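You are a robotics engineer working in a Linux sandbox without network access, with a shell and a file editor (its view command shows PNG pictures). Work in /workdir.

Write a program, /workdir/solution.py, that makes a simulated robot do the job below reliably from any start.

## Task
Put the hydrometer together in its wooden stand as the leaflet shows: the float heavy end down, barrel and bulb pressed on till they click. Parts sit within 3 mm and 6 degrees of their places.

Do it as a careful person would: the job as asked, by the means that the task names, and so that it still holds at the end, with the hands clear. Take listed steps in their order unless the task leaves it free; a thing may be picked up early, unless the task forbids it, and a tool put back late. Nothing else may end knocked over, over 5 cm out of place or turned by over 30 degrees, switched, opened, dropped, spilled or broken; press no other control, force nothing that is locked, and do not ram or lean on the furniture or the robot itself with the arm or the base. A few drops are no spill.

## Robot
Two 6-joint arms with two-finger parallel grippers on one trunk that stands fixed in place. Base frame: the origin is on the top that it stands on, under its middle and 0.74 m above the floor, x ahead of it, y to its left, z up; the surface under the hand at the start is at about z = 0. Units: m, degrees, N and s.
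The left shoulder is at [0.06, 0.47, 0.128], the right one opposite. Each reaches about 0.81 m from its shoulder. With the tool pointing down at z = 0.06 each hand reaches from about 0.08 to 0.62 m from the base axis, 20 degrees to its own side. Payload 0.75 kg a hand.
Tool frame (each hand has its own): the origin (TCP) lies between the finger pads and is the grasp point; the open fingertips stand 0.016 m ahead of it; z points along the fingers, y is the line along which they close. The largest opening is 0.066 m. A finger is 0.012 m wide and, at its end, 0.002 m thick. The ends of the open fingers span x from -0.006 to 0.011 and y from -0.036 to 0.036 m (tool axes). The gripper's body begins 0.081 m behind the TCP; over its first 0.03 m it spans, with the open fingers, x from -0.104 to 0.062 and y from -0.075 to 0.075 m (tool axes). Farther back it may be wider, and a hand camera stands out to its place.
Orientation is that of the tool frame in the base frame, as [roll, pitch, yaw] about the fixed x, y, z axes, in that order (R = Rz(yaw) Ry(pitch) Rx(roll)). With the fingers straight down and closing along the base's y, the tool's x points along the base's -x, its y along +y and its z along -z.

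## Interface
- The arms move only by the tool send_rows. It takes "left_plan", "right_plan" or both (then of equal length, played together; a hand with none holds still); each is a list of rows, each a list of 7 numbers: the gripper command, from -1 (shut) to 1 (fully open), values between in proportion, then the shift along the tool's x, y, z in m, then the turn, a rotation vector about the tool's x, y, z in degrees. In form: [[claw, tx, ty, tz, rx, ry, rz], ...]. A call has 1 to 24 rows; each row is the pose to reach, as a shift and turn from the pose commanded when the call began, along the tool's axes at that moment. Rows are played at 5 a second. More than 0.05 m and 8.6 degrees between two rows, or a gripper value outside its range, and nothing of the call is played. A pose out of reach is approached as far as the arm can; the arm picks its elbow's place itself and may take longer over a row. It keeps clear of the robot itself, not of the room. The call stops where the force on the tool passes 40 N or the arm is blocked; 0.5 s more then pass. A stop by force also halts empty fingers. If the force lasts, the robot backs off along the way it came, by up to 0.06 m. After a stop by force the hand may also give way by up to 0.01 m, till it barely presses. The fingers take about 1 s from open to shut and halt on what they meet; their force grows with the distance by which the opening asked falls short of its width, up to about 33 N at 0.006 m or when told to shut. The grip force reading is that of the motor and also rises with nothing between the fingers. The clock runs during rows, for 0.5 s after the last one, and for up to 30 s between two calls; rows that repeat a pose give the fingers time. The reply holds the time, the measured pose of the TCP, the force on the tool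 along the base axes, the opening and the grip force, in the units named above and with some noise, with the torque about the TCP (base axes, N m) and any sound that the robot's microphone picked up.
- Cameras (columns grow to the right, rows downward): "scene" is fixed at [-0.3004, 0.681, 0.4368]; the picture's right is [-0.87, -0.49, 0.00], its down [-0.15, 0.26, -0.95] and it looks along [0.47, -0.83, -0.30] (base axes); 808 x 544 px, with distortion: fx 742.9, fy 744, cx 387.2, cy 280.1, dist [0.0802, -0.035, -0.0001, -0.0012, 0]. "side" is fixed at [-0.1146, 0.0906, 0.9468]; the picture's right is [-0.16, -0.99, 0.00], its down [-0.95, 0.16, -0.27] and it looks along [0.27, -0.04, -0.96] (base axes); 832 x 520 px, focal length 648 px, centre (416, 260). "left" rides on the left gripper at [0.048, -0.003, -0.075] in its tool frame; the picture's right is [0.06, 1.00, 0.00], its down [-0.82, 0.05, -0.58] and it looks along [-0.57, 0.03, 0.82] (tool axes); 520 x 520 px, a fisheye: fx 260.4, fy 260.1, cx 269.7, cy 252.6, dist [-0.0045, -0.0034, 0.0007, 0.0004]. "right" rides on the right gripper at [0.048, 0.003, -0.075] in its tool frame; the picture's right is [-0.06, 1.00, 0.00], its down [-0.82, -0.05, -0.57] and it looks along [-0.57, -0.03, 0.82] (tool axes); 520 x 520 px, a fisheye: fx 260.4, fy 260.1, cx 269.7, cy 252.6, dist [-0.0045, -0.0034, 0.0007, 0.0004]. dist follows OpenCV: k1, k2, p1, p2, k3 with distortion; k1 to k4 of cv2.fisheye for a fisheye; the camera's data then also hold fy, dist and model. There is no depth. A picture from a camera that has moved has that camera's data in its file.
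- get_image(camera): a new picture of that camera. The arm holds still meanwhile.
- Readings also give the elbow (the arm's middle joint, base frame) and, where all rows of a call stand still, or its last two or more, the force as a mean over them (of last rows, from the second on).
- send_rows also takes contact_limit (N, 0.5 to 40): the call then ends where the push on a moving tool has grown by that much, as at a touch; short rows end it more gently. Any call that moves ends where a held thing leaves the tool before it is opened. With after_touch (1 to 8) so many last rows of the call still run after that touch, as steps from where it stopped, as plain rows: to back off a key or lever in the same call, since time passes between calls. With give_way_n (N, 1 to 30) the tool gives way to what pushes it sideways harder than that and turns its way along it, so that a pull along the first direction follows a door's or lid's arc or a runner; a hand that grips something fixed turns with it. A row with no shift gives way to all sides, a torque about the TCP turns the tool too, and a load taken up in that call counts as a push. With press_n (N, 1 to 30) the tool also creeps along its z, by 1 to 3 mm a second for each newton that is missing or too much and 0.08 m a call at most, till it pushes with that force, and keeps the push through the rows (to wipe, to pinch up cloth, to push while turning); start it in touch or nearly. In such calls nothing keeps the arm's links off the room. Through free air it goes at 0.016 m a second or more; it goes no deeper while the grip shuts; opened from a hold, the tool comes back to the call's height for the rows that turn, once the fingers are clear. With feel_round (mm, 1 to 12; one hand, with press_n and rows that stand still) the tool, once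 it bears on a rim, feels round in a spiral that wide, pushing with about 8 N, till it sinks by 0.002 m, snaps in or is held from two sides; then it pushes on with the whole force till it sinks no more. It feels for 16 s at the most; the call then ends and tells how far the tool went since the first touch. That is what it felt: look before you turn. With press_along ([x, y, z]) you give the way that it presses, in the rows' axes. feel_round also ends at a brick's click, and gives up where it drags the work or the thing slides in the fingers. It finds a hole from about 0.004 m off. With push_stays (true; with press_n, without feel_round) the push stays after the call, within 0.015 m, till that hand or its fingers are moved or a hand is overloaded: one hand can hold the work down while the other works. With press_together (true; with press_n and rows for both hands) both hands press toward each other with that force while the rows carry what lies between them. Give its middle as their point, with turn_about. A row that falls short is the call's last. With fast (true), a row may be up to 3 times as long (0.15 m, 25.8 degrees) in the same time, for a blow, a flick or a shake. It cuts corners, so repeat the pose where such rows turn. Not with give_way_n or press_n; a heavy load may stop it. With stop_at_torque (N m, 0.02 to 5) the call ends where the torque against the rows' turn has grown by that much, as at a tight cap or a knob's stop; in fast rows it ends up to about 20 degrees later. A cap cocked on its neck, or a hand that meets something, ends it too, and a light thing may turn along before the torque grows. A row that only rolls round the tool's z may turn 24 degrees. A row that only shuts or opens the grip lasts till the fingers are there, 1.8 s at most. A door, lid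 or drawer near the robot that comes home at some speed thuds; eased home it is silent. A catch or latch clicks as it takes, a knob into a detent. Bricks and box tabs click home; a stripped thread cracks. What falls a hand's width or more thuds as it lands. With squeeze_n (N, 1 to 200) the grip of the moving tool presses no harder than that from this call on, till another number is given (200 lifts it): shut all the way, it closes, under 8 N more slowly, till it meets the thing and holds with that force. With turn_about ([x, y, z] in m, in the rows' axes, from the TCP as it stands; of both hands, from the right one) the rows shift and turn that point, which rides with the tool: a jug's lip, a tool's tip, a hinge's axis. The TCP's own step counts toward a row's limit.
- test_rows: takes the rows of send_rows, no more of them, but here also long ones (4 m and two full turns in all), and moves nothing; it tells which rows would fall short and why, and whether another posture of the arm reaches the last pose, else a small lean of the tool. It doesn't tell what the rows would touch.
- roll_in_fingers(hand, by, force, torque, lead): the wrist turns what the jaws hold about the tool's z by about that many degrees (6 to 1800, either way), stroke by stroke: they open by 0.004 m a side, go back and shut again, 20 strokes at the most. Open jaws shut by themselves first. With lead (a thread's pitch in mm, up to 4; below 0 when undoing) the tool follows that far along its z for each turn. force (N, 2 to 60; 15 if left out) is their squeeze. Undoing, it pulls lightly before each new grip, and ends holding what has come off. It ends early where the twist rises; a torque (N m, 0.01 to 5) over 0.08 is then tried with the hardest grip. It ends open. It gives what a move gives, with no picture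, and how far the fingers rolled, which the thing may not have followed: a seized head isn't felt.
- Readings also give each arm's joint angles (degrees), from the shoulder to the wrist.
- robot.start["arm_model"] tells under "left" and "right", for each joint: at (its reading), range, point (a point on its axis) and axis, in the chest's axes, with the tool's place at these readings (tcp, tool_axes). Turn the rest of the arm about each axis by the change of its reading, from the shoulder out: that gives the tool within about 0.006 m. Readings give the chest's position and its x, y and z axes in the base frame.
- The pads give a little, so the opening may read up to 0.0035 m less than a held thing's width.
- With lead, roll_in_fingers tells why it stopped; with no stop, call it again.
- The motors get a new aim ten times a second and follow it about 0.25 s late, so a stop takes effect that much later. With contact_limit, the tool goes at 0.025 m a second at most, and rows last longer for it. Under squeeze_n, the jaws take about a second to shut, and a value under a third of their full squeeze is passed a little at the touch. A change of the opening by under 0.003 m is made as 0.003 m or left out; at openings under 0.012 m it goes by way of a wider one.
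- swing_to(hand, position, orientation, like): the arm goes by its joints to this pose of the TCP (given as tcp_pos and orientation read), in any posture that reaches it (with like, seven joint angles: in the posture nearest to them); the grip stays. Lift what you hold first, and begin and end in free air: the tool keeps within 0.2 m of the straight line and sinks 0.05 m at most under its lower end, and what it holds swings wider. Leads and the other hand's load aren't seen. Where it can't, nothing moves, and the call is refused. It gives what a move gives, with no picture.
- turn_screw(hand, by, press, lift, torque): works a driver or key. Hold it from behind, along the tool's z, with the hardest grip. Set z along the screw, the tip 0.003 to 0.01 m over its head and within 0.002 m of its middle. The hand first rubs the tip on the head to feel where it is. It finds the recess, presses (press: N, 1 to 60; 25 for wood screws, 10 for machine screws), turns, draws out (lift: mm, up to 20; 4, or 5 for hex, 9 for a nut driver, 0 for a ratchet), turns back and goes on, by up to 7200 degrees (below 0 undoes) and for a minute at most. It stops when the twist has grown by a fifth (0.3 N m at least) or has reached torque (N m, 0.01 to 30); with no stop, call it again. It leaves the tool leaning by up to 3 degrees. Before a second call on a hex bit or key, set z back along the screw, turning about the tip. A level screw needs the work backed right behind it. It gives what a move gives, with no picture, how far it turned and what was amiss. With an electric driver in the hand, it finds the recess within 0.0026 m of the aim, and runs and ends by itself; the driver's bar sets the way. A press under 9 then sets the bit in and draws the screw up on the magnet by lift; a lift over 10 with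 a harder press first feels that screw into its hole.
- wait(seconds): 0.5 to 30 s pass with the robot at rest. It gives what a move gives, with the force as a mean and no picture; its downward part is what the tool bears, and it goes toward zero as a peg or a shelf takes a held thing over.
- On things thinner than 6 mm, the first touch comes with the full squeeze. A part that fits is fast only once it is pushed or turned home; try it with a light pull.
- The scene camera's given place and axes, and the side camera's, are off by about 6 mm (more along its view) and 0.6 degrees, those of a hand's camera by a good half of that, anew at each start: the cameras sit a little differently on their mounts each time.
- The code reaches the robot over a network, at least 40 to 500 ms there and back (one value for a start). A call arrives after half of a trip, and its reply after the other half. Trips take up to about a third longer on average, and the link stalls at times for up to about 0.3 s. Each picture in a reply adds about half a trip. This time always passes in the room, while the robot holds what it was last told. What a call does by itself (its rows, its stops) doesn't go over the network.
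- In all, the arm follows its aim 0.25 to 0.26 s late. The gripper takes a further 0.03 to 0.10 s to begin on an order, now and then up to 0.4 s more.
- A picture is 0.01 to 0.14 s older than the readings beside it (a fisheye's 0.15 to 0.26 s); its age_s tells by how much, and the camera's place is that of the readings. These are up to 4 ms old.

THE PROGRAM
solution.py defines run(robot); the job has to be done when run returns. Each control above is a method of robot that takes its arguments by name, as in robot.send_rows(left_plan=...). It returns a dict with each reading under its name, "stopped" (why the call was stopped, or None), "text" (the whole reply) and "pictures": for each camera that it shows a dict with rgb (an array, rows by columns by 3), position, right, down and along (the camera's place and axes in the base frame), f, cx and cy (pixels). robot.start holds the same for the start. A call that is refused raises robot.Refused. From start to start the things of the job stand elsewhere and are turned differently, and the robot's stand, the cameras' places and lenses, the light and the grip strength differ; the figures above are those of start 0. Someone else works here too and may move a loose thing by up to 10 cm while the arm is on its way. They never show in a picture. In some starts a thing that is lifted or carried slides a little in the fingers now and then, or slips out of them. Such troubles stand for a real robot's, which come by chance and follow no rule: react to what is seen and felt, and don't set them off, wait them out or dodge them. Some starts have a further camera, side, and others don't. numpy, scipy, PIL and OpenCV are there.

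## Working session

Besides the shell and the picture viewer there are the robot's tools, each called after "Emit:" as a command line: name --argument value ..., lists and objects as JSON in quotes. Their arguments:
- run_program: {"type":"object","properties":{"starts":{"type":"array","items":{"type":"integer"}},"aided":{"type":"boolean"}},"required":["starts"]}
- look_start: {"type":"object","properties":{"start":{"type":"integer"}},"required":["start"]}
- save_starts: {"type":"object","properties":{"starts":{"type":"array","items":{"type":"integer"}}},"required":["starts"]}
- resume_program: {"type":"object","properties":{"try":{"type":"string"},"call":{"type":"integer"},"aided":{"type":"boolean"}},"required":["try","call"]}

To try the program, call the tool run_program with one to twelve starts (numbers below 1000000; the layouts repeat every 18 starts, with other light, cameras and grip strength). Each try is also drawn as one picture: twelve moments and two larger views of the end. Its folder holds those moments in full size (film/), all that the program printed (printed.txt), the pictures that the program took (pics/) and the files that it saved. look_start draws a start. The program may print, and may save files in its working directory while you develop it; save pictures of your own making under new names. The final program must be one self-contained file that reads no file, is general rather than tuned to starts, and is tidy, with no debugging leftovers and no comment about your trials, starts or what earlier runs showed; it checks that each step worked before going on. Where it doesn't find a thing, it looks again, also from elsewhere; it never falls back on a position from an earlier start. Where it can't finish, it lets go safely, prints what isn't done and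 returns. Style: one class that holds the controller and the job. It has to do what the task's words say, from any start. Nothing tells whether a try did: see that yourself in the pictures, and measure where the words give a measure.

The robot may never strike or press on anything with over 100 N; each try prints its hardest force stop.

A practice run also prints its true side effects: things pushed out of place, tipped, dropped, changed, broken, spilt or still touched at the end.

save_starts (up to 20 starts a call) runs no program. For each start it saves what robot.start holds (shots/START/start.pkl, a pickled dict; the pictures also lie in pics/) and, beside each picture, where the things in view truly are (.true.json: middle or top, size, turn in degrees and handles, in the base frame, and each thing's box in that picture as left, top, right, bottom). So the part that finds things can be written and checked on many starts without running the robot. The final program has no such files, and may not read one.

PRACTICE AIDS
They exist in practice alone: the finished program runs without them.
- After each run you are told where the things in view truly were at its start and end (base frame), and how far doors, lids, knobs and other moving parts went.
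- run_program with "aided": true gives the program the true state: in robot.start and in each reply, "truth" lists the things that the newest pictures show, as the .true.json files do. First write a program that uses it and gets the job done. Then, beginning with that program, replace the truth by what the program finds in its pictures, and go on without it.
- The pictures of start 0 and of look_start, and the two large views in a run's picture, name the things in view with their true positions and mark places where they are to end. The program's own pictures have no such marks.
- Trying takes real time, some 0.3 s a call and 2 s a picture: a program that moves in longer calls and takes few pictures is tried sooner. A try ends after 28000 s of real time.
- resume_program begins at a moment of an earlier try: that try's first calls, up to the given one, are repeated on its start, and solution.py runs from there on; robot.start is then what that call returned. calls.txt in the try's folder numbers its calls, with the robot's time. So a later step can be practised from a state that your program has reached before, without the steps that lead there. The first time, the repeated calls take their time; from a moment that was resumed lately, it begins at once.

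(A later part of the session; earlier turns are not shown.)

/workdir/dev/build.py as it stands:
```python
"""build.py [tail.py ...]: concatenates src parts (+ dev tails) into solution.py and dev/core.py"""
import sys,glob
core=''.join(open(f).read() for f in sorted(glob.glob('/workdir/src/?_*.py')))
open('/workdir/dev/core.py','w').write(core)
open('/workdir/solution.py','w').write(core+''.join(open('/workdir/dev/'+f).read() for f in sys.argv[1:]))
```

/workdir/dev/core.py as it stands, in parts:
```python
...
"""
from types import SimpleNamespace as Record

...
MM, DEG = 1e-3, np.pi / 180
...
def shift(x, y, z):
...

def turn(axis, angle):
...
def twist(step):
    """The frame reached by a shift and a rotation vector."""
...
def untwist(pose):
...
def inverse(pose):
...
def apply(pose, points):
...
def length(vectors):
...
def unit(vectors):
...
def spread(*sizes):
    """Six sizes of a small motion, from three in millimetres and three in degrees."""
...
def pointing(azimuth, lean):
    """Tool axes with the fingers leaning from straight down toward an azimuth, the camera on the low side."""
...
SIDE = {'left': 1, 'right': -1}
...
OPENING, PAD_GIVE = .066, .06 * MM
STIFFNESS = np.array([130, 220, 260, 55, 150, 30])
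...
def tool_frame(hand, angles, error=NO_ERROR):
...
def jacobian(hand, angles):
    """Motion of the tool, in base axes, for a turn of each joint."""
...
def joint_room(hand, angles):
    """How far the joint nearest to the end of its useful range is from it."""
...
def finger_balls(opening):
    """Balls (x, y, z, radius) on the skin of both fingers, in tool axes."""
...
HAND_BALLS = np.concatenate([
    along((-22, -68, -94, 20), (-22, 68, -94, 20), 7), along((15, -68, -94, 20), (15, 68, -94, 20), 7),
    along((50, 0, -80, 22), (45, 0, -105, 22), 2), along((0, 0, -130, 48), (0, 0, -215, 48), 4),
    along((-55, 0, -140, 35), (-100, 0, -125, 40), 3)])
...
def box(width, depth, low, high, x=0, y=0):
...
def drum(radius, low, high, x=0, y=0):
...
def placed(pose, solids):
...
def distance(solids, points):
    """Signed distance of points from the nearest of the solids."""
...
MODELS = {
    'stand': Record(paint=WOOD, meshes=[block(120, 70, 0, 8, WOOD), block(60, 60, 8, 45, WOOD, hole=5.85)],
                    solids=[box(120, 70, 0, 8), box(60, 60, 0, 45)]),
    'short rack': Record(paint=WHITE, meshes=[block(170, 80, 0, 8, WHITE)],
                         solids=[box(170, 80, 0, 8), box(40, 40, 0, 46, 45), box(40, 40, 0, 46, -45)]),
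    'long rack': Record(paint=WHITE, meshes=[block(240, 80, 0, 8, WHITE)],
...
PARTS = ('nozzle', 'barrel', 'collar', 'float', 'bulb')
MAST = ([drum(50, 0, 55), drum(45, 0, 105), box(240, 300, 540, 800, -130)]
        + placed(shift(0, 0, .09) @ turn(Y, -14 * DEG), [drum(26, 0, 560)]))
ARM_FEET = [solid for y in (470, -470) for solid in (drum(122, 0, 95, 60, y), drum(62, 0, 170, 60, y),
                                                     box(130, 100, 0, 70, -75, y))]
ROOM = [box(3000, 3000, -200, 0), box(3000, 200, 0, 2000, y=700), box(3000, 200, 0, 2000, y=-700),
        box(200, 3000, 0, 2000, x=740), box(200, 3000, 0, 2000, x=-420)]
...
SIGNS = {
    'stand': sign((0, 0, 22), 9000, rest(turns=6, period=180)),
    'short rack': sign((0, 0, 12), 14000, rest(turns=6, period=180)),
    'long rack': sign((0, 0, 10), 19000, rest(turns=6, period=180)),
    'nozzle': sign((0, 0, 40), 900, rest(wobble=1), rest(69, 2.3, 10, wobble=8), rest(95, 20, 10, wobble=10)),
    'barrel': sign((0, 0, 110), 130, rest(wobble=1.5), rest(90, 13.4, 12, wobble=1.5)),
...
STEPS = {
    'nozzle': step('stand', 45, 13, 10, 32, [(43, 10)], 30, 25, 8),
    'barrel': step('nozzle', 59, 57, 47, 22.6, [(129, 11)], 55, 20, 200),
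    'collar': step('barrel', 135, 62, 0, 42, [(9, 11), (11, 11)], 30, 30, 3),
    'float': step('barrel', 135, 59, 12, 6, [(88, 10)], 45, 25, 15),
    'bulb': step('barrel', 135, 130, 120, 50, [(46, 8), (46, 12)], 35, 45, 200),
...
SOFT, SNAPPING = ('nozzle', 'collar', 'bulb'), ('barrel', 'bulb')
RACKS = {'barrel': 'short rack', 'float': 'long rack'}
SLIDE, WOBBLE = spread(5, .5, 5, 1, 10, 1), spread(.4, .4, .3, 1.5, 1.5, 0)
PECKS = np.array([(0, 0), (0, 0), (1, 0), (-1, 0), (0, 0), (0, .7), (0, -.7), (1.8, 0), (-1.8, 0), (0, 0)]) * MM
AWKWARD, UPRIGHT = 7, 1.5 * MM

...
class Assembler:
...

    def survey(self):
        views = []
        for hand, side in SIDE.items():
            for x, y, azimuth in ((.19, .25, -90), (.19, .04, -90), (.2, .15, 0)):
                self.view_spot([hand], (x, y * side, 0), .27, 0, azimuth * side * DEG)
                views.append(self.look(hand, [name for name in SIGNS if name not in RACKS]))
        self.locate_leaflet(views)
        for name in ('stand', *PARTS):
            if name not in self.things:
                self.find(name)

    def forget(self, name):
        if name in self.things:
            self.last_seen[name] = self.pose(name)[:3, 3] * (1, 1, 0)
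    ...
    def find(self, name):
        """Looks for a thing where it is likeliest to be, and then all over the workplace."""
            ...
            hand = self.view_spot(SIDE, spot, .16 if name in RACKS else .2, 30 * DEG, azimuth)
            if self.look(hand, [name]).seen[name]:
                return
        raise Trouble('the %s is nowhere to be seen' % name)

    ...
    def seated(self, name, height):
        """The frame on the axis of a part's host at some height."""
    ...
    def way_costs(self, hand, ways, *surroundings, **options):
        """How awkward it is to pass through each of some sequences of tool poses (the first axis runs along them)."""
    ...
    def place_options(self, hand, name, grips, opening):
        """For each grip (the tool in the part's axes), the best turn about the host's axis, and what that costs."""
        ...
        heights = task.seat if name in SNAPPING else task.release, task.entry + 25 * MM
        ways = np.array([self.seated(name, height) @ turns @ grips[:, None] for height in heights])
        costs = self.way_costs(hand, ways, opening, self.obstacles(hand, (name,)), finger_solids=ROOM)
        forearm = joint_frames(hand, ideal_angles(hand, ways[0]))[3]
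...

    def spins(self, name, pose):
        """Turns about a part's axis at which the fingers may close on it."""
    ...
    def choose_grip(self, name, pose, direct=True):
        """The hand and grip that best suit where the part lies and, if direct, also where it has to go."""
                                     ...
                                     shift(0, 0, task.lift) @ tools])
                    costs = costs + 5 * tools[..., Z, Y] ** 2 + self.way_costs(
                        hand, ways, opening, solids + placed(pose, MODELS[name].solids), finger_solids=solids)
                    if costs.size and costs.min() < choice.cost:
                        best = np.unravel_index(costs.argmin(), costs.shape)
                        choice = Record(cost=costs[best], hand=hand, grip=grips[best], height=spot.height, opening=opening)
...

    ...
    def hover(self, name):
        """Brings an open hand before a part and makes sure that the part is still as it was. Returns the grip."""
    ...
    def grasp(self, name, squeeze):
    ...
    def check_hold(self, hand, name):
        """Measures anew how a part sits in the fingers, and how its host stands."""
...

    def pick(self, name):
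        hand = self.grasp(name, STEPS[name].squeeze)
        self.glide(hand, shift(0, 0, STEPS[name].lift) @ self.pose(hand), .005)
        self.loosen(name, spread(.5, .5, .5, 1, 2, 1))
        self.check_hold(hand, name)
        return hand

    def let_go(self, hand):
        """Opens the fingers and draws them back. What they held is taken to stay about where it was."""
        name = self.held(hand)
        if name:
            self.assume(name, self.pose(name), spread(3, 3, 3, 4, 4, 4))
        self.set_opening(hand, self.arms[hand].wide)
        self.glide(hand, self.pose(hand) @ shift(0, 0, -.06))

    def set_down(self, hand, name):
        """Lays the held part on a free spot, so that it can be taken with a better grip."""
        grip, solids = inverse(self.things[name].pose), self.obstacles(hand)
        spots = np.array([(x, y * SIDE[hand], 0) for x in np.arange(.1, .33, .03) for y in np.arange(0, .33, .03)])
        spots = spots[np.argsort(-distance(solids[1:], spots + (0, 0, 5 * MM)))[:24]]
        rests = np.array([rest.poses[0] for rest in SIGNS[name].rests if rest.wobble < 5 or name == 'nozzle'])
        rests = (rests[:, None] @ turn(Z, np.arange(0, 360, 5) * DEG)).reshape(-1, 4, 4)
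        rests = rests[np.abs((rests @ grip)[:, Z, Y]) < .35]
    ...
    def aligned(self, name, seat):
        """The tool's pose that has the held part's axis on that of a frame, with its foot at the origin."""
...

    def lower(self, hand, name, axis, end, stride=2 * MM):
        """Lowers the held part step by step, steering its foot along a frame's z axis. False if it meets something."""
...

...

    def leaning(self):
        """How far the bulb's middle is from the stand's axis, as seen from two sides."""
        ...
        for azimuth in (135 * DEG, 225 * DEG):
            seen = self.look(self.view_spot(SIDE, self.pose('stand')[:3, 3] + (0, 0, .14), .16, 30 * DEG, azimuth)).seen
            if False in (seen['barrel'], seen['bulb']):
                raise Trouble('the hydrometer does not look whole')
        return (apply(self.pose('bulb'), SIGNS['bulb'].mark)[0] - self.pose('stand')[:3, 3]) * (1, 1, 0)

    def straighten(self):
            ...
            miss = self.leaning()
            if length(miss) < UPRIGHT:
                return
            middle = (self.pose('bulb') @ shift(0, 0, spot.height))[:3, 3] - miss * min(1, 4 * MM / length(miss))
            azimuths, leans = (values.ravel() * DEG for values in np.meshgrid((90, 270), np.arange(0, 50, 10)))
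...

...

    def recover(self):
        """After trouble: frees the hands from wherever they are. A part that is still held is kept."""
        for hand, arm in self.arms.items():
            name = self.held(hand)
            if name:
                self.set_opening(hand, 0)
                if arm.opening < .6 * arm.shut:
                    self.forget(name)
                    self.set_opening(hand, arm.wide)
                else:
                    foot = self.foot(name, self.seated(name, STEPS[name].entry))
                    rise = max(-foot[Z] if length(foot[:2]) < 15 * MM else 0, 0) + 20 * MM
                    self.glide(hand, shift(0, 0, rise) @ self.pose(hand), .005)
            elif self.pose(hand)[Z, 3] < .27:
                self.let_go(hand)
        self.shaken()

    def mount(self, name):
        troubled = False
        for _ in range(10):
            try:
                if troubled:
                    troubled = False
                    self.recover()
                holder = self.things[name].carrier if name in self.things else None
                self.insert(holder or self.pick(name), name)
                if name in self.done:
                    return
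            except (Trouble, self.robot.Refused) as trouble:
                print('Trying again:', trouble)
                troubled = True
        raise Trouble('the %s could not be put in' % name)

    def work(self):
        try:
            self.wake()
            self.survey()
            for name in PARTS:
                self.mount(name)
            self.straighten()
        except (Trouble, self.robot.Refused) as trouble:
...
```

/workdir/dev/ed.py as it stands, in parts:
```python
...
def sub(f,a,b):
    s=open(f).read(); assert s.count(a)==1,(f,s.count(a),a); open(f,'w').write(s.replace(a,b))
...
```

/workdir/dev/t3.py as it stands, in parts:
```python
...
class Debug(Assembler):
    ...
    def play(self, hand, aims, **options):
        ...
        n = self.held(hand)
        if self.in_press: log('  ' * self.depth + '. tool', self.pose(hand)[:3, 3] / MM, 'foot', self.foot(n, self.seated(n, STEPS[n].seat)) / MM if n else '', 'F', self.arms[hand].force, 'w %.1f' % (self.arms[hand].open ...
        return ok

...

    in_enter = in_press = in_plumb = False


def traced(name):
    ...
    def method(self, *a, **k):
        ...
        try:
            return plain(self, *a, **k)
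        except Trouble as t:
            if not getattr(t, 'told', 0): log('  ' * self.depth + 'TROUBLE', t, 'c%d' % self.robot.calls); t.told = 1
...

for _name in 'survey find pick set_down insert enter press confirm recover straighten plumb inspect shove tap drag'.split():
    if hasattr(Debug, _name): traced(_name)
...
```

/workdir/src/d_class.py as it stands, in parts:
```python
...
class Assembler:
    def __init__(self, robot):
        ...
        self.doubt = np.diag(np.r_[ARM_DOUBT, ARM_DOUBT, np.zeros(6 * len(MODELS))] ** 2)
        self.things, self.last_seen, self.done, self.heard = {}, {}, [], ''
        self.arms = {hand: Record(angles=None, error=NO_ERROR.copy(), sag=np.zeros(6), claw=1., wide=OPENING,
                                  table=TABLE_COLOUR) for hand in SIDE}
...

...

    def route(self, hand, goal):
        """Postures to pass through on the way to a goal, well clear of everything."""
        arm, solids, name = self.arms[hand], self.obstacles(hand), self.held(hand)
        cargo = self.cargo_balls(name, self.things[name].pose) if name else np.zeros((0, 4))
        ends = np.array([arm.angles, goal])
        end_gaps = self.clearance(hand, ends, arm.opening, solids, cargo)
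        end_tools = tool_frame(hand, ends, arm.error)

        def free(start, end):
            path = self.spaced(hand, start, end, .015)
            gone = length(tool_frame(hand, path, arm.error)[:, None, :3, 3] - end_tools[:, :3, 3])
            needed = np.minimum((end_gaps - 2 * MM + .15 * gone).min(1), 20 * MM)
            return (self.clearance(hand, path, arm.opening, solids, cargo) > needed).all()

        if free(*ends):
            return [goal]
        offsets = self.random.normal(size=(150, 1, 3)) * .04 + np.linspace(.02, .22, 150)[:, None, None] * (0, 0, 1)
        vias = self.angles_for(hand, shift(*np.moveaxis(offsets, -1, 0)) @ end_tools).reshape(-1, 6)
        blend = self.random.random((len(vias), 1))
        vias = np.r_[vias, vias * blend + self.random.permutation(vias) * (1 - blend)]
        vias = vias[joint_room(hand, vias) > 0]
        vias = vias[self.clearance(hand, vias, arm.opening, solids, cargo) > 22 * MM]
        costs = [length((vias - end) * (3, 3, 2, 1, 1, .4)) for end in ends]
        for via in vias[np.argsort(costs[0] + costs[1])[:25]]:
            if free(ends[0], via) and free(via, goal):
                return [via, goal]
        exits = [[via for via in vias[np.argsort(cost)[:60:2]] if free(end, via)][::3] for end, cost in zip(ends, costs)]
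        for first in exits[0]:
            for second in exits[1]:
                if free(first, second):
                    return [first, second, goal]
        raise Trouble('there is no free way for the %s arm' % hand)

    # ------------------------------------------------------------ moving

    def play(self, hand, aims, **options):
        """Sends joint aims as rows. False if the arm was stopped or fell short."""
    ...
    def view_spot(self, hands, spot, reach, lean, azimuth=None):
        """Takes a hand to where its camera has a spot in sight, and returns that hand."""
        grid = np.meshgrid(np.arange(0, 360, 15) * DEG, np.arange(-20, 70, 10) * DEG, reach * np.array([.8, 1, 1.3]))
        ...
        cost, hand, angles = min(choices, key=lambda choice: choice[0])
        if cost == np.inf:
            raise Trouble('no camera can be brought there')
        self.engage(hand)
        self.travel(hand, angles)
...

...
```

```bash
cd /workdir; cp -r src /tmp/src_before_hook; cat > /tmp/e1.py <<'EOF'
import sys; sys.path.insert(0,'/workdir/dev')
from ed import *
between(D,"    def route(self, hand, goal):","    # ------------------------------------------------------------ moving",'''    def route(self, hand, goal):
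        """Postures to pass through on the way to a goal, as well clear of everything as can be."""
        arm, solids, name = self.arms[hand], self.obstacles(hand), self.held(hand)
        cargo = self.cargo_balls(name, self.things[name].pose) if name else np.zeros((0, 4))
        ends = np.array([arm.angles, goal])
        end_gaps = self.clearance(hand, ends, arm.opening, solids, cargo)
        end_tools = tool_frame(hand, ends, arm.error)

        def free(start, end):
            path = self.spaced(hand, start, end, .015)
            gone = length(tool_frame(hand, path, arm.error)[:, None, :3, 3] - end_tools[:, :3, 3])
            needed = np.minimum((end_gaps - 2 * MM + .15 * gone).min(1), margin)
            return (self.clearance(hand, path, arm.opening, solids, cargo) > needed).all()

        for margin in np.array([20, 20, 17, 17, 14, 14, 11, 11]) * MM:
            if free(*ends):
                return [goal]
            offsets = self.random.normal(size=(150, 1, 3)) * self.random.uniform(0, .06, (150, 1, 1))
            offsets[..., Z] += np.linspace(.02, .22, 150)[:, None]
            vias = self.angles_for(hand, shift(*np.moveaxis(offsets, -1, 0)) @ end_tools).reshape(-1, 6)
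            blend = self.random.random((len(vias), 1))
            vias = np.r_[vias, vias * blend + self.random.permutation(vias) * (1 - blend)]
            vias = vias[joint_room(hand, vias) > 0]
            vias = vias[self.clearance(hand, vias, arm.opening, solids, cargo) > margin + 2 * MM]
            costs = [length((vias - end) * (3, 3, 2, 1, 1, .4)) for end in ends]
            for via in vias[np.argsort(costs[0] + costs[1])[:25]]:
                if free(ends[0], via) and free(via, goal):
                    return [via, goal]
            exits = [[via for via in vias[np.argsort(cost)[:90:3]] if free(end, via)] for end, cost in zip(ends, costs)]
            for first in exits[0][::3]:
                for second in exits[1][::3]:
                    if free(first, second):
                        return [first, second, goal]
        raise Trouble('there is no free way for the %s arm' % hand)

''')
sub(D,'''        """Takes a hand to where its camera has a spot in sight, and returns that hand."""''','''        """Takes a hand to where its camera has a spot in sight, and returns that hand, or None if none gets there."""''')
sub(D,"""        if cost == np.inf:
            raise Trouble('no camera can be brought there')
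""","""        if cost == np.inf:
            return None
""")
sub(D,"        self.things, self.last_seen, self.done, self.heard = {}, {}, [], ''\n","        self.things, self.last_seen, self.done, self.heard, self.setbacks = {}, {}, [], '', 0\n")

sub(E,"""                self.view_spot([hand], (x, y * side, 0), .27, 0, azimuth * side * DEG)
                views.append(self.look(hand, [name for name in SIGNS if name not in RACKS]))
""","""                if self.view_spot([hand], (x, y * side, 0), .27, 0, azimuth * side * DEG):
                    views.append(self.look(hand, [name for name in SIGNS if name not in RACKS]))
""")
sub(E,"            if self.look(hand, [name]).seen[name]:\n                return\n","            if hand and self.look(hand, [name]).seen[name]:\n                return\n")
sub(E,"""        ways = np.array([self.seated(name, height) @ turns @ grips[:, None] for height in heights])
""","""        ways = [self.seated(name, height) @ turns @ grips[:, None] for height in heights]
        if name == 'bulb':
            tilts = twist(np.c_[np.zeros((len(grips), 3)), grips[:, :3, Y] * HOOK_TILT])
            ways.append(self.seated(name, task.entry) @ turns @ (tilts @ grips)[:, None])
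        ways = np.array(ways)
""")
sub(E,"""                    costs = costs + 5 * tools[..., Z, Y] ** 2 + self.way_costs(
                        hand, ways, opening, solids + placed(pose, MODELS[name].solids), finger_solids=solids)
""","""                    costs = costs + 5 * tools[..., Z, Y] ** 2 + self.way_costs(
                        hand, ways, opening, solids + placed(pose, MODELS[name].solids), finger_solids=solids)
                    costs += self.random.random(costs.shape) ** .2 * max(self.setbacks - 1, 0)
""")
between(E,"    def pick(self, name):","    def set_down(",'''    def pick(self, name):
        hand = self.grasp(name, STEPS[name].squeeze)
        if not self.entered(name):
            self.glide(hand, shift(0, 0, STEPS[name].lift) @ self.pose(hand), .005)
        self.loosen(name, spread(.5, .5, .5, 1, 2, 1))
        self.check_hold(hand, name)
        return hand

    def let_go(self, hand):
        """Opens the fingers and draws them back, or else up. What they held is taken to stay about where it was."""
        name = self.held(hand)
        if name:
            self.assume(name, self.pose(name), spread(3, 3, 3, 4, 4, 4))
        self.set_opening(hand, self.arms[hand].wide)
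        tool = self.pose(hand)
        moves = np.array([unit((0, 0, up) - (1 - up) * tool[:3, Z]) * far for up in (0, .5, 1) for far in (.06, .04)])
        exits = shift(*moves.T) @ tool
        usable = self.room_at(hand, exits, self.arms[hand].wide, ROOM + MAST + ARM_FEET)[1] > 0
        if usable.any():
            self.glide(hand, exits[usable.argmax()])

''')
between(E,"    def lower(self, hand","    def leaning(self):",'''    def entered(self, name):
        foot = self.foot(name, self.seated(name, STEPS[name].entry))
        return foot[Z] < -4 * MM and length(foot[:2]) < 5 * MM

    def mouth(self, hand, name):
        """The frame at which a part enters its host, turned so that the fingers close along its y axis."""
        mouth = self.seated(name, STEPS[name].entry)
        across = (inverse(mouth) @ self.pose(hand))[:2, Y]
        return mouth @ turn(Z, np.arctan2(-across[X], across[Y]))

    def lower(self, hand, name, axis, end, stride=2 * MM):
        """Lowers the held part step by step, steering its foot along a frame's z axis. False if it meets something."""
        arm, foot = self.arms[hand], self.foot(name, axis)
        behind, free = 0, np.inf
        while foot[Z] > end:
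            drop = min(stride, max(foot[Z] - end, 2 * MM))
            self.nudge(hand, axis[:3, :3] @ np.r_[-foot[:2], -drop])
            before, foot = foot, self.foot(name, axis)
            behind = max(0, behind + drop - before[Z] + foot[Z])
            if before[Z] - foot[Z] > .7 * drop:
                behind, free = behind / 2, arm.force[Z]
            if behind > 13 * MM or behind > 3.5 * MM and arm.force[Z] > free + 3.5:
                return False
        return True

    def back_off(self, hand, name, axis, height):
        """Lifts the held part off what it touched. It ends by coming down a little, which takes up the joints' play."""
        self.shaken()
        for rise in (height + 8 * MM, height):
            self.glide(hand, self.aligned(name, axis @ shift(0, 0, rise)), .005)

    def shaken(self):
        """A touch may have tilted what already stands in the stand."""
        for name, thing in self.things.items():
            if thing.carrier in MODELS:
                self.loosen(name, WOBBLE * (.3 if name == 'nozzle' else 1))

    def drop_in(self, hand, name, offset):
        """Brings the held part's foot straight down into its host."""
        task = STEPS[name]
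        self.glide(hand, self.aligned(name, self.mouth(hand, name) @ shift(0, 0, 14 * MM)))
        for end in (5 * MM, max(task.release - task.entry, -5 * MM)):
            self.check_hold(hand, name)
            if not self.lower(hand, name, self.mouth(hand, name) @ shift(*offset, 0), end):
                return False
        return True

    def hook_on(self, hand, name, offset):
        """Brings a snug mouth over a neck: tilted, its low edge catches behind the neck, and then it is set upright."""
        for x, z, tilt in HOOK:
            foot = shift(x * MM + offset[X], offset[Y], z * MM) @ turn(Y, tilt * HOOK_TILT)
            self.glide(hand, self.aligned(name, self.mouth(hand, name) @ foot))
            if z > 5:
                self.check_hold(hand, name)
        return self.entered(name)

    def enter(self, hand, name):
        """Carries the held part to its host and into it. After each touch on the rim it lifts, looks and aims anew."""
        task, grip = STEPS[name], inverse(self.things[name].pose)
        spin = self.place_options(hand, name, grip[None], self.arms[hand].wide)[0][0]
        self.travel(hand, self.angles_for(hand, self.seated(name, task.entry + 25 * MM) @ spin @ grip))
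        self.check_hold(hand, name)
        for offset in PECKS:
            if (self.hook_on if name == 'bulb' else self.drop_in)(hand, name, offset) or 'snap' in self.heard:
                return
            self.back_off(hand, name, self.mouth(hand, name), 16 * MM)
        raise Trouble('the %s does not go in' % name)

    def slide_down(self, hand, name):
        """Lowers a part that fits loosely as far as the fingers can follow it."""
        task = STEPS[name]
        for _ in range(4):
            self.lower(hand, name, self.seated(name, 0), task.release, 5 * MM)
            height = self.foot(name, self.seated(name, 0))[Z]
            if height < task.release + 5 * MM:
                return
            self.back_off(hand, name, self.seated(name, 0), height + 6 * MM)
            self.check_hold(hand, name)

    def plumb(self, hand, name):
        """Lowers a part until it hangs right over the place that it will sink to."""
        task = STEPS[name]
        self.lower(hand, name, self.seated(name, 0), task.release + 14 * MM, 5 * MM)
        for patience in np.linspace(.6, 1.4, 6):
            self.check_hold(hand, name)
            axis = shift(*self.seated(name, task.seat)[:3, 3] - (0, 0, task.seat))
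            self.lower(hand, name, axis, task.release + MM)
            if length(self.foot(name, axis)[:2]) < patience * MM:
                return
            self.back_off(hand, name, axis, task.release + 10 * MM)
        self.lower(hand, name, axis, task.release + MM)

    def push(self, hand, name):
        """Pushes harder and harder until the joint clicks, each joint aimed so that the push stays straight."""
        arm, seat = self.arms[hand], self.seated(name, STEPS[name].seat)
        goal = self.angles_for(hand, self.aligned(name, shift(*self.pose('stand')[:2, 3], seat[Z, 3])))
        eased = goal + arm.sag
        for force in range(-3, 31, 3):
            aim = eased - jacobian(hand, goal)[Z] * force / STIFFNESS
            pushed = self.play(hand, np.linspace(arm.aim, aim, 4)[[1, 2, 3, 3]])
            if 'snap' in self.heard or not pushed or self.foot(name, seat)[Z] < -4 * MM or arm.force[Z] > 33:
                break
        self.play(hand, np.linspace(arm.aim, arm.angles + arm.sag, 3)[[1, 2, 2]])

    def press(self, hand, name):
        for _ in range(3):
            self.push(hand, name)
            if 'snap' in self.heard:
                return
            self.shaken()
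            self.loosen(name, SLIDE)
            self.check_hold(hand, name)
        if self.entered(name):
            self.let_go(hand)
        raise Trouble('the %s did not click' % name)

    def insert(self, hand, name):
        self.heard = ''
        if not self.entered(name):
            grip = inverse(self.things[name].pose)
            if self.place_options(hand, name, grip[None], self.arms[hand].wide)[1][0] == np.inf:
                return self.set_down(hand, name)
            self.enter(hand, name)
        {'nozzle': self.slide_down, 'collar': self.slide_down, 'float': self.plumb}.get(name, self.press)(hand, name)
        self.let_go(hand)
        self.shaken()
        self.confirm(hand, name)

    def confirm(self, hand, name):
        """Checks, from elsewhere too if need be, that a part sits in its place. If not, it counts as loose again."""
        task, left = STEPS[name], self.things[name].pose
        seat = self.seated(name, task.seat)
        spin = np.arctan2(*(inverse(seat) @ left)[[Y, X], X])
        self.assume(name, shift(0, 0, task.seat) @ turn(Z, spin), spread(1, 1, 1, 1.5, 1.5, 20), task.host)
        for azimuth in (None, 150 * DEG, 210 * DEG, 180 * DEG):
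            if azimuth:
                hand = self.view_spot(SIDE, apply(seat, SIGNS[name].mark)[0], .13, 50 * DEG, azimuth) or hand
            if self.look(hand).seen[name] and abs(self.foot(name, self.seated(name, task.seat))[Z]) < 3 * MM:
                self.done.append(name)
                return
        self.assume(name, left, spread(2, 2, 15, 3, 3, 10))
        raise Trouble('the %s is not seen in its place' % name)

''')
sub(E,"""            seen = self.look(self.view_spot(SIDE, self.pose('stand')[:3, 3] + (0, 0, .14), .16, 30 * DEG, azimuth)).seen
            if False in (seen['barrel'], seen['bulb']):
""","""            hand = self.view_spot(SIDE, self.pose('stand')[:3, 3] + (0, 0, .14), .16, 30 * DEG, azimuth)
            if not hand or False in map(self.look(hand).seen.get, SNAPPING):
""")
between(E,"    def recover(self):",None,'''    def recover(self):
        """After trouble: frees the hands from wherever they are. A part that is still held is kept."""
        for hand, arm in self.arms.items():
            name = self.held(hand)
            if name:
                self.set_opening(hand, 0)
                if arm.opening < .6 * arm.shut:
                    self.forget(name)
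                    self.let_go(hand)
                elif not self.entered(name):
                    self.glide(hand, shift(0, 0, 20 * MM) @ self.pose(hand), .005)
            elif self.pose(hand)[Z, 3] < .27:
                self.let_go(hand)
        self.shaken()

    def persist(self, action, tries):
        """Repeats an action until it gets through without trouble and says that it is done."""
        troubled = False
        for self.setbacks in range(tries):
            try:
                if troubled:
                    troubled = False
                    self.recover()
                if action():
                    return True
            except (Trouble, self.robot.Refused) as trouble:
                print('Trouble:', trouble)
                troubled = True
        return False

    def mount(self, name):
        holder = self.things[name].carrier if name in self.things else None
        self.insert(holder if holder in SIDE else self.pick(name), name)
        return name in self.done

    def retire(self, hand):
        """Leaves what a hand still holds on the table or on its host, and takes the hand out of the way."""
        name = self.held(hand)
        if name and self.entered(name):
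            self.let_go(hand)
        elif name:
            self.set_down(hand, name)
        self.travel(hand, self.parking(hand))
        return True

    def work(self):
        stages = [('the parts are not all found', self.survey, 2)]
        stages += [('the %s is not in its place' % name, partial(self.mount, name), 10) for name in PARTS]
        stages += [('the hydrometer is not seen to stand upright', self.straighten, 3)]
        undone = [words for words, _, _ in stages]
        for words, action, tries in stages:
            if not self.persist(action, tries):
                break
            undone.remove(words)
        for hand in SIDE:
            if not self.persist(partial(self.retire, hand), 3):
                undone.append('the %s hand is not put away' % hand)
        print('Not done: ' + '; '.join(undone) if undone else 'The hydrometer is assembled.')
''')
sub(E,"""    def survey(self):
        views = []
""","""    def survey(self):
        self.wake()
        views = []
""")
sub(E,"""            if name not in self.things:
                self.find(name)

    def forget""","""            if name not in self.things:
                self.find(name)
        return True

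    def forget""")
sub(E,"""            if length(miss) < UPRIGHT:
                return
""","""            if length(miss) < UPRIGHT:
                return True
""")
sub(A_,"from types import","from functools import partial\nfrom types import")
sub(B,"AWKWARD, UPRIGHT","HOOK_TILT = 20 * DEG\nHOOK = ((5, 18, 1), (5, 9, 1), (3.5, 3.5, 1), (-2.5, 2, 1), (-2.5, -2.5, .8), (-2, -4, .5), (-1, -6, .25), (0, -8, 0))\nAWKWARD, UPRIGHT")
EOF
python /tmp/e1.py; cat src/f_run.py; python dev/build.py; cat dev/plan2.py
```

```text
def run(robot):
    Assembler(robot).work()
from fake import *; import time,sys,pickle
def state(s):
    A=make(s); true=dict(A.things); th,arms,D=pickle.load(open('/workdir/v/state%d.pkl'%s,'rb'))
    A.things,A.arms,A.doubt=th,arms,D
    for n,r in RACKS.items():
        d=A.pose(r)[:3,3]-true[r].pose[:3,3]; A.assume(n,shift(*d)@true[n].pose,np.zeros(6))
    for h in SIDE: A.arms[h].angles=A.parking(h); A.arms[h].wide=.066
    return A
if __name__=='__main__':
  for s in map(int,sys.argv[1:]) if sys.argv[1:] else range(18):
    A=state(s); out=[]; t=time.process_time()
    for n in PARTS:
        for direct in (True,False):
            c=A.choose_grip(n,A.pose(n),direct)
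            if c.cost<np.inf:
                T=A.pose(n)@c.grip
                out.append('%s%s %s c%.1f l%3.0f az%4.0f o%2.0f'%('' if direct else 'IND ',n[:3],c.hand[0],c.cost,np.degrees(np.arccos(-c.grip[2,2])),np.degrees(np.arctan2(T[1,2],T[0,2])),(c.opening-STEPS[n].width)/MM))
                if c.cost<AWKWARD: break
            elif not direct: out.append('%s FAIL'%n)
        A.assume(n,shift(0,0,STEPS[n].seat),np.zeros(6),STEPS[n].host)
    print(s,' | '.join(out),'%.1fs'%(time.process_time()-t))
```

```bash
cd /workdir/dev; nproc; sed -i "s/for _name in 'survey find pick set_down insert enter press confirm recover straighten plumb inspect shove tap drag'/for _name in 'survey find pick set_down insert enter push hook_on slide_down confirm recover straighten plumb retire'/; s/self.in_press/self.in_push/; s/in_enter = in_press/in_enter = in_hook_on = in_push/" t3.py; python - <<'EOF'
s=open('/workdir/dev/t3.py').read()
s=s.replace("""            return plain(self, *a, **k)
""","""            return plain(self, *a, **k)
""")
s=s.replace("""        if self.in_push: log(""","""        if self.in_push or self.in_hook_on: log(""")
open('/workdir/dev/t3.py','w').write(s)
EOF
cat fake.py | head -30; (python plan2.py 0 1 2 3 4 5 6 7 8 & python plan2.py 9 10 11 12 13 14 15 16 17; wait)
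```

```text
2
from core import *
import vis
np.set_printoptions(precision=2, suppress=True, linewidth=200)
TRUE = {'nozzle': 'rubber nozzle', 'collar': 'yellow collar', 'float': 'striped float', 'barrel': 'clear barrel', 'bulb': 'red rubber bulb',
        'leaflet': 'leaflet', 'short rack': 'drying rack', 'long rack': 'long drying rack'}
def true_pose(n,t):
    c = t['centre']; T = shift(c[0], c[1], max(0, t['foot_top_z'][0])) @ turn(Z, t['yaw'] * DEG)
    if n == 'leaflet': T = shift(c[0], c[1], 0) @ turn(Z, t['yaw'] * DEG) @ shift(0, -.0965, 0)
    if n == 'bulb': T = shift(*c) @ turn(Z, t['yaw'] * DEG) @ turn(Y, -78 * DEG) @ shift(0, 0, -.036)
    return T
def layout(s):
    th={}
    for k in (s%18,s%18+18): th.update(vis.truth(k))
    return th
def make(s):
    A=Assembler(Record(start=vis.load(s))); th=layout(s)
    for n,t in TRUE.items():
        if t in th: A.assume(n,true_pose(n,th[t]),np.zeros(6))
    return A
STAND={2:(.12,-.02),3:(.12,-.02),7:(.12,-.02),8:(.12,-.02),6:(.13,-.03),16:(.18,-.08),17:(.19,.007)}
def stand_pose(s): return shift(*STAND.get(s%18,(.18,.02)),0)@turn(Z,-90*DEG)
0 noz l c0.9 l 35 az-161 o20 | bar l c0.7 l 20 az-168 o20 | col r c3.1 l 35 az 177 o20 | flo r c0.3 l 25 az 150 o20 | bul r c1.9 l 50 az  76 o16 2.7s
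1 noz l c0.2 l 25 az-153 o20 | bar l c0.7 l 20 az 164 o20 | col r c5.4 l 15 az 135 o20 | flo r c0.3 l 25 az 150 o20 | bul r c3.0 l 50 az 147 o16 2.3s
2 noz r c0.5 l 25 az 150 o20 | bar r c2.0 l 40 az-157 o20 | IND col l c4.5 l 30 az-113 o20 | flo l c0.9 l 35 az-148 o20 | bul l c3.1 l 65 az  13 o16 2.1s
3 noz r c0.6 l 30 az 142 o20 | bar r c1.6 l 25 az-179 o20 | col l c1.8 l 35 az  96 o20 | flo r c0.9 l 35 az 136 o20 | IND bul l c1.8 l120 az-154 o16 2.2s
4 noz r c0.9 l 30 az 127 o20 | bar l c0.9 l 20 az 169 o20 | col r c2.9 l 30 az-161 o20 | flo r c0.3 l 25 az 138 o20 | bul r c6.9 l 65 az 146 o16 2.3s
5 noz l c0.4 l 25 az-163 o20 | bar l c1.9 l 50 az 168 o20 | col r c2.4 l 30 az 162 o20 | flo r c0.3 l 25 az 142 o20 | bul r c2.3 l 80 az  25 o16 2.6s
6 noz r c0.6 l 30 az 154 o20 | bar l c1.8 l 30 az 156 o20 | col r c3.5 l 45 az 170 o20 | flo r c0.6 l 30 az 159 o20 | bul r c5.6 l100 az-164 o16 2.3s
7 noz r c0.8 l 35 az 150 o20 | bar r c2.3 l 40 az-162 o20 | col r c1.8 l 30 az-175 o20 | flo l c1.1 l 40 az-158 o20 | bul l c2.9 l 60 az 125 o16 2.1s
8 noz r c0.6 l 30 az 155 o20 | bar r c2.4 l 50 az-170 o20 | col r c3.3 l 30 az  90 o20 | flo l c1.0 l 35 az-150 o20 | bul l c9.0 l 75 az 157 o16 | IND bul l c4.6 l 60 az-175 o16 3.0s
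9 noz l c1.0 l 35 az-162 o20 | bar l c0.7 l 20 az 149 o20 | col l c2.5 l 30 az-112 o20 | flo r c0.3 l 25 az 154 o20 | bul r c1.9 l 55 az-175 o16 2.8s
10 nozzle FAIL | bar l c0.9 l 25 az 178 o20 | col r c2.6 l 30 az  97 o20 | flo r c0.3 l 25 az 150 o20 | IND bul r c2.4 l120 az 148 o16 3.4s
11 noz l c0.3 l 25 az-163 o20 | bar l c1.4 l 40 az-168 o20 | col l c2.6 l 30 az-118 o20 | flo r c0.3 l 25 az 150 o20 | bul r c6.1 l100 az 161 o16 2.9s
12 noz l c1.6 l 55 az 143 o20 | bar l c0.7 l 20 az-170 o20 | col l c3.5 l 20 az 153 o20 | flo r c0.3 l 25 az 149 o20 | bul r c2.1 l 60 az   3 o16 3.1s
13 noz l c0.2 l 25 az-139 o20 | bar l c1.5 l 40 az 158 o20 | col r c2.0 l 25 az 179 o20 | flo r c0.3 l 25 az 138 o20 | bul r c2.3 l 55 az-139 o16 3.0s
14 noz l c0.6 l 30 az-162 o20 | bar l c0.6 l 20 az 171 o20 | col r c2.7 l 30 az-162 o20 | flo r c0.3 l 25 az 135 o20 | bul r c2.2 l 45 az 177 o16 2.5s
15 noz r c2.2 l 40 az 166 o20 | bar l c1.0 l 25 az 179 o20 | col r c2.7 l 30 az -92 o20 | flo r c0.3 l 25 az 150 o20 | IND bul r c4.4 l 40 az 144 o16 3.8s
16 noz l c0.9 l 35 az-130 o20 | bar l c1.3 l 20 az-145 o20 | col r c2.0 l 30 az  29 o20 | flo r c0.2 l 25 az 124 o20 | bul r c6.5 l 95 az 174 o16 3.7s
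17 noz l c0.2 l 25 az-135 o20 | bar l c1.5 l 40 az 152 o20 | col r c3.6 l 50 az 163 o20 | flo r c0.3 l 25 az 145 o20 | bul r c6.3 l 40 az 110 o16 2.9s
```

```bash
cd /workdir/dev; cat > /tmp/r2.py <<'EOF'
import sys; sys.path.insert(0,'/workdir/dev')
import core
from plan2 import *
A=state(10); print(A.pose('nozzle')[:3,3], A.pose('barrel')[:3,3],A.pose('short rack')[:3,3])
for R,H in ((122,95),(115,90),(110,85),(105,80),(100,70)):
    core.ARM_FEET[:]=[solid for y in (470, -470) for solid in (drum(R, 0, H, 60, y), drum(62, 0, 170, 60, y), box(130, 100, 0, 70, -75, y))]
    for direct in (True,False):
        c=A.choose_grip('nozzle',A.pose('nozzle'),direct)
        if c.cost<np.inf:
            T=A.pose('nozzle')@c.grip
            print(R,H,direct,c.hand,c.cost,np.degrees(np.arccos(-c.grip[2,2])),np.degrees(np.arctan2(T[1,2],T[0,2])),c.opening, A.room_at(c.hand,T[None],c.opening,core.ARM_FEET), A.angles_for(c.hand,T)/DEG)
        else: print(R,H,direct,'none')
EOF
python /tmp/r2.py
```

```text
[0.06 0.32 0.  ] [0.09 0.21 0.01] [0.09 0.17 0.  ]
122 95 True none
122 95 False none
115 90 True none
115 90 False none
110 85 True left 3.5201949931204934 59.999999999999986 173.4246380546666 0.052000000000000005 (array([[-0.8 ,  0.17,  2.49, -0.53,  1.45,  2.84]]), array([0.])) [-45.77   9.51 142.92 -30.55  82.8  162.44]
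110 85 False left 2.3021388198218395 59.999999999999986 173.4246380546666 0.052000000000000005 (array([[-0.8 ,  0.17,  2.49, -0.53,  1.45,  2.84]]), array([0.])) [-45.77   9.51 142.92 -30.55  82.8  162.44]
105 80 True left 2.2241472094481565 59.999999999999986 173.4246380546666 0.052000000000000005 (array([[-0.8 ,  0.17,  2.49, -0.53,  1.45,  2.84]]), array([0.01])) [-45.77   9.51 142.92 -30.55  82.8  162.44]
105 80 False left 1.006091036149503 59.999999999999986 173.4246380546666 0.052000000000000005 (array([[-0.8 ,  0.17,  2.49, -0.53,  1.45,  2.84]]), array([0.01])) [-45.77   9.51 142.92 -30.55  82.8  162.44]
100 70 True left 1.9127564212432944 50.0 179.45431890874448 0.052000000000000005 (array([[-0.8 , -0.01,  2.58, -0.55,  1.33,  2.72]]), array([0.01])) [-46.01  -0.79 147.6  -31.29  76.35 155.94]
100 70 False left 0.8893795076441738 59.999999999999986 173.4246380546666 0.052000000000000005 (array([[-0.8 ,  0.17,  2.49, -0.53,  1.45,  2.84]]), array([0.01])) [-45.77   9.51 142.92 -30.55  82.8  162.44]
```

```bash
cd /workdir; cat > dev/t7.py <<'EOF'


def run(robot):
    A = Debug(Recorder(robot)); A.survey(); rng = np.random.default_rng(1); out = []
    hand = 'left'; arm = A.arms[hand]; name = 'nozzle'; task = STEPS[name]; spot = task.grips[0]
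    ARM_FEET[:] = [solid for y in (470, -470) for solid in (drum(100, 0, 60, 60, y), drum(62, 0, 170, 60, y), box(130, 100, 0, 70, -75, y))]
    c = A.hover(name); pose = A.pose(name); log(pose[:3, 3] / MM, arm.error[:6] / DEG)
    solids = A.obstacles(hand, (name,))
    for opening in (.052, .042):
        leans = np.arange(0, 105, 10) * DEG
        grips = shift(0, 0, spot.height) @ pointing(0, leans) @ inverse(spot.pad)
        tools = pose @ A.spins(name, pose) @ grips[:, None]
        ways = np.array([tools, tools @ shift(0, 0, -.02), tools @ shift(0, 0, -.05), shift(0, 0, task.lift) @ tools])
        costs = A.way_costs(hand, ways, opening, solids + placed(pose, MODELS[name].solids), finger_solids=solids)
        for i, j in zip(*np.nonzero(np.isfinite(costs))):
            T = tools[i, j]; q = A.angles_for(hand, T); up = A.angles_for(hand, T @ shift(0, 0, -.05))
            path = np.r_[np.linspace(arm.aim, up, 9)[1:], [q]]
            moves = untwist(inverse(tool_frame(hand, arm.aim)) @ tool_frame(hand, path))
            rows = np.c_[np.full(len(path), 2 * opening / OPENING - 1), moves[:, :3], moves[:, 3:] / DEG].tolist()
            r = robot.test_rows(left_plan=rows)
            N = tool_frame(hand, q); balls = np.r_[HAND_BALLS + [0, 0, 0, 4 * MM], finger_balls(opening)]
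            g = (distance([drum(115, 0, 90, 60, 470)], apply(N, balls[:, :3])) - balls[:, 3]).min()
            log('%.0f lean %.0f az %.0f c%.1f keep %.1f' % (opening / MM, leans[i] / DEG, np.degrees(np.arctan2(T[1, 2], T[0, 2])), costs[i, j], g / MM), q / DEG, r['text'][:120])
EOF
python dev/build.py t3.py t7.py
```

```text
(no output)
```

Emit:
run_program --starts '[136]' --aided true

```text
start 136: the program ran to its end; ended at 89 s after 48 calls; force stops 0; side effects: none; picture: runs/028_start136/film.png
truly, at the start (base frame, m): rubber nozzle middle [0.054, 0.311, 0.03], turned 105.0 degrees; yellow collar middle [0.242, -0.167, 0.007], turned -96.0 degrees; striped float middle [0.16, -0.135, 0.056], turned -90.0 degrees; clear barrel middle [0.089, 0.207, 0.076], turned -98.0 degrees; red rubber bulb middle [0.037, -0.125, 0.023], turned -17.0 degrees; leaflet middle [0.403, 0.046, 0.133], turned -96.0 degrees; long drying rack middle [0.16, -0.22, 0.02], turned -90.0 degrees; drying rack middle [0.083, 0.163, 0.025], turned -98.0 degrees
truly, at the end (base frame, m): rubber nozzle middle [0.054, 0.311, 0.03], turned 105.0 degrees; yellow collar middle [0.242, -0.167, 0.007], turned -96.0 degrees; striped float middle [0.16, -0.135, 0.056], turned -90.0 degrees; clear barrel middle [0.089, 0.207, 0.076], turned -98.0 degrees; red rubber bulb middle [0.037, -0.125, 0.023], turned -17.0 degrees; drying rack middle [0.083, 0.163, 0.025], turned -98.0 degrees; leaflet middle [0.403, 0.046, 0.133], turned -96.0 degrees; long drying rack middle [0.16, -0.22, 0.02], turned -90.0 degrees
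```

```bash
cd /workdir; cut -c1-200 runs/028_start136/log.txt | sed 's/left hand would fall short: //; s/the arm would meet the robot.s body/BODY/' | tail -n +12 | head -120
```

```text
grip nozzle () left c1.8 lean 60 az 175 open 52 at [ 54.2 316.    0.9]
L9 c34 l sr+ noz+0.68/21 bar-0.29/0
[ 51.9 314.1   3. ] [ 0.2 -0.4  0.1 -2.9 -0.3 -0.2]
52 lean 40 az 179 c2.8 keep -12.8 [-52.4  -8.8 149.  -29.5  71.4 147.8] row 9 (row 9: BODY; short by 0.007 m and 0.0 degrees; no clea
52 lean 40 az -175 c1.3 keep -16.7 [-50.  -10.9 151.1 -31.6  70.1 145.7] row 9 (row 9: BODY; short by 0.02 m and 0.0 degrees; no clear
52 lean 50 az 179 c0.6 keep -12.9 [-47.1  -0.4 147.2 -32.1  76.5 155.8] every row is in reach
52 lean 60 az 173 c0.7 keep -6.0 [-46.7   9.9 142.5 -31.3  83.  162.5] every row is in reach
52 lean 60 az 179 c0.5 keep -15.3 [-43.4   8.4 145.1 -33.6  81.4 162.1] row 9 (row 9: BODY; short by 0.012 m and 0.0 degrees; no clea
52 lean 70 az 179 c1.8 keep -13.5 [-40.9  17.3 142.8 -34.6  86.3 167.2] row 9 (row 9: BODY; short by 0.012 m and 0.0 degrees; no clea
42 lean 40 az 179 c2.8 keep -9.2 [-52.4  -8.8 149.  -29.5  71.4 147.8] row 9 (row 9: BODY; short by 0.007 m and 0.0 degrees; no clea
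42 lean 40 az -175 c1.3 keep -13.1 [-50.  -10.9 151.1 -31.6  70.1 145.7] row 9 (row 9: BODY; short by 0.02 m and 0.0 degrees; no clear
42 lean 50 az 179 c0.6 keep -12.2 [-47.1  -0.4 147.2 -32.1  76.5 155.8] every row is in reach
42 lean 50 az -175 c1.8 keep -14.9 [-44.1  -2.3 149.6 -34.3  75.  154.7] row 9 (row 9: BODY; short by 0.029 m and 0.0 degrees; no clea
42 lean 60 az 173 c0.7 keep -4.0 [-46.7   9.9 142.5 -31.3  83.  162.5] every row is in reach
42 lean 60 az 179 c0.3 keep -11.2 [-43.4   8.4 145.1 -33.6  81.4 162.1] row 9 (row 9: BODY; short by 0.012 m and 0.0 degrees; no clea
42 lean 60 az -175 c1.6 keep -24.0 [-40.    6.9 147.7 -35.9  79.8 161.9] row 9 (row 9: BODY; short by 0.028 m and 0.0 degrees; no clea
42 lean 70 az 179 c1.7 keep -11.5 [-40.9  17.3 142.8 -34.6  86.3 167.2] row 9 (row 9: BODY; short by 0.012 m and 0.0 degrees; no clea
```

```bash
cd /workdir; cat > dev/reach4.py <<'EOF'
import sys,glob,pickle,re,itertools; sys.path.insert(0,'/workdir/dev')
from core import *
from scipy.optimize import least_squares
np.set_printoptions(precision=0,suppress=True,linewidth=200)
ok,bad=pickle.load(open('/workdir/dev/reach.pkl','rb'))
bad=[b for b in bad if b[4]<.05]
def cen(h,T,balls): return (apply(T,balls[:,:3])*(1,SIDE[h],1)-(.06,.47,0))/MM
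FB=finger_balls(OPENING); balls=np.r_[HAND_BALLS,FB]; isf=np.arange(len(balls))>=len(HAND_BALLS)
OK=np.array([cen(h,T,balls) for h,T,*_ in ok]); BAD=np.array([cen(h,T@shift(0,0,-s),balls) for h,T,q,own,s in bad])
def g(p,C):
    a,b,H,m,mh,R2,H2=p
    d=np.stack([np.abs(C[...,0])-a,np.abs(C[...,1])-b,C[...,2]-H],-1); d1=length(np.maximum(d,0))+np.minimum(d.max(-1),0)
    d=np.stack([length(C[...,:2])-R2,C[...,2]-H2],-1); d2=length(np.maximum(d,0))+np.minimum(d.max(-1),0)
    return (np.minimum(d1,d2)-balls[:,3]/MM-np.where(isf,m,mh)).min(-1)
best=[]
rng=np.random.default_rng(0)
for k in range(25):
    p0=rng.uniform([50,50,30,0,0,30,100],[110,110,100,40,40,70,200])
    r=least_squares(lambda p:np.r_[g(p,BAD),np.minimum(g(p,OK),0)],p0,loss='soft_l1',f_scale=2,diff_step=.01); best.append((r.cost,r.x))
for c,p in sorted(best,key=lambda b:b[0])[:5]: print(round(c),p,np.sort(g(p,BAD)),np.sort(g(p,OK))[:10])
p=min(best,key=lambda b:b[0])[1]
for C in BAD:
    d=np.array([g(p,C[None][:, :]) ]); 
EOF
python dev/reach4.py
```

```text
201 [ 191.  156.  174.  -87. -115.  191.  174.] [-15.  -8.  -4.  -4.  -4.  -4.  -3.  -2.  -2.  -2.  -2.  -2.  -2.  -2.  -1.  -0.  -0.  -0.   0.   0.   0.   1.   1.   1.   1.   1.   1.   2.   2.   2.   2.   2.   3.   3.   3.   3.   3.   4.   4.
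   4.   5.   5.   5.   5.   9.  10.] [-5. -4. -3. -3. -2. -2. -1. -1. -0. -0.]
274 [ 101.  162.  126.  -57. -141.  166.  143.] [-20. -13.  -5.  -5.  -4.  -4.  -4.  -4.  -3.  -2.  -2.  -2.  -2.  -1.  -1.  -1.  -1.  -1.  -1.   0.   1.   1.   1.   2.   2.   3.   3.   3.   3.   3.   3.   3.   3.   3.   4.   4.   4.   5.   5.
   5.   5.   6.   7.   8.   8.   9.] [-6. -6. -5. -4. -3. -3. -2. -2. -1. -1.]
275 [  74. -116.  152.  -85. -103.  195.  171.] [-20. -13.  -6.  -5.  -4.  -4.  -4.  -4.  -3.  -2.  -2.  -2.  -2.  -1.  -1.  -1.  -1.  -1.  -1.   0.   1.   1.   2.   2.   2.   2.   3.   3.   3.   3.   3.   4.   4.   4.   4.   4.   4.   4.   4.
   5.   5.   6.   6.   7.   8.   8.] [-6. -6. -5. -3. -3. -3. -2. -2. -1. -1.]
277 [   12. 39286. 10948.   -94.  -137.   203.   180.] [-20. -13.  -5.  -5.  -4.  -4.  -4.  -4.  -4.  -2.  -2.  -2.  -2.  -1.  -1.  -1.  -1.  -1.  -1.  -0.   1.   1.   1.   2.   2.   2.   3.   3.   3.   3.   3.   3.   3.   4.   4.   4.   4.   5.   5.
   5.   5.   6.   7.   8.   8.   9.] [-6. -5. -5. -4. -3. -3. -2. -2. -1. -1.]
425 [ 49.  47.  39.  60.  19.   8. 104.] [-16.  -8.  -8.  -7.  -7.  -6.  -5.  -4.  -4.  -4.  -2.  -1.  -1.  -1.  -0.   0.   0.   0.   1.   1.   1.   1.   1.   2.   2.   2.   2.   2.   3.   3.   3.   4.   4.   5.   5.   5.   6.   6.   6.
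   6.   7.   9.  10.  11.  13.  17.] [-16. -14.  -9.  -9.  -7.  -5.  -5.  -3.  -3.  -2.]
```

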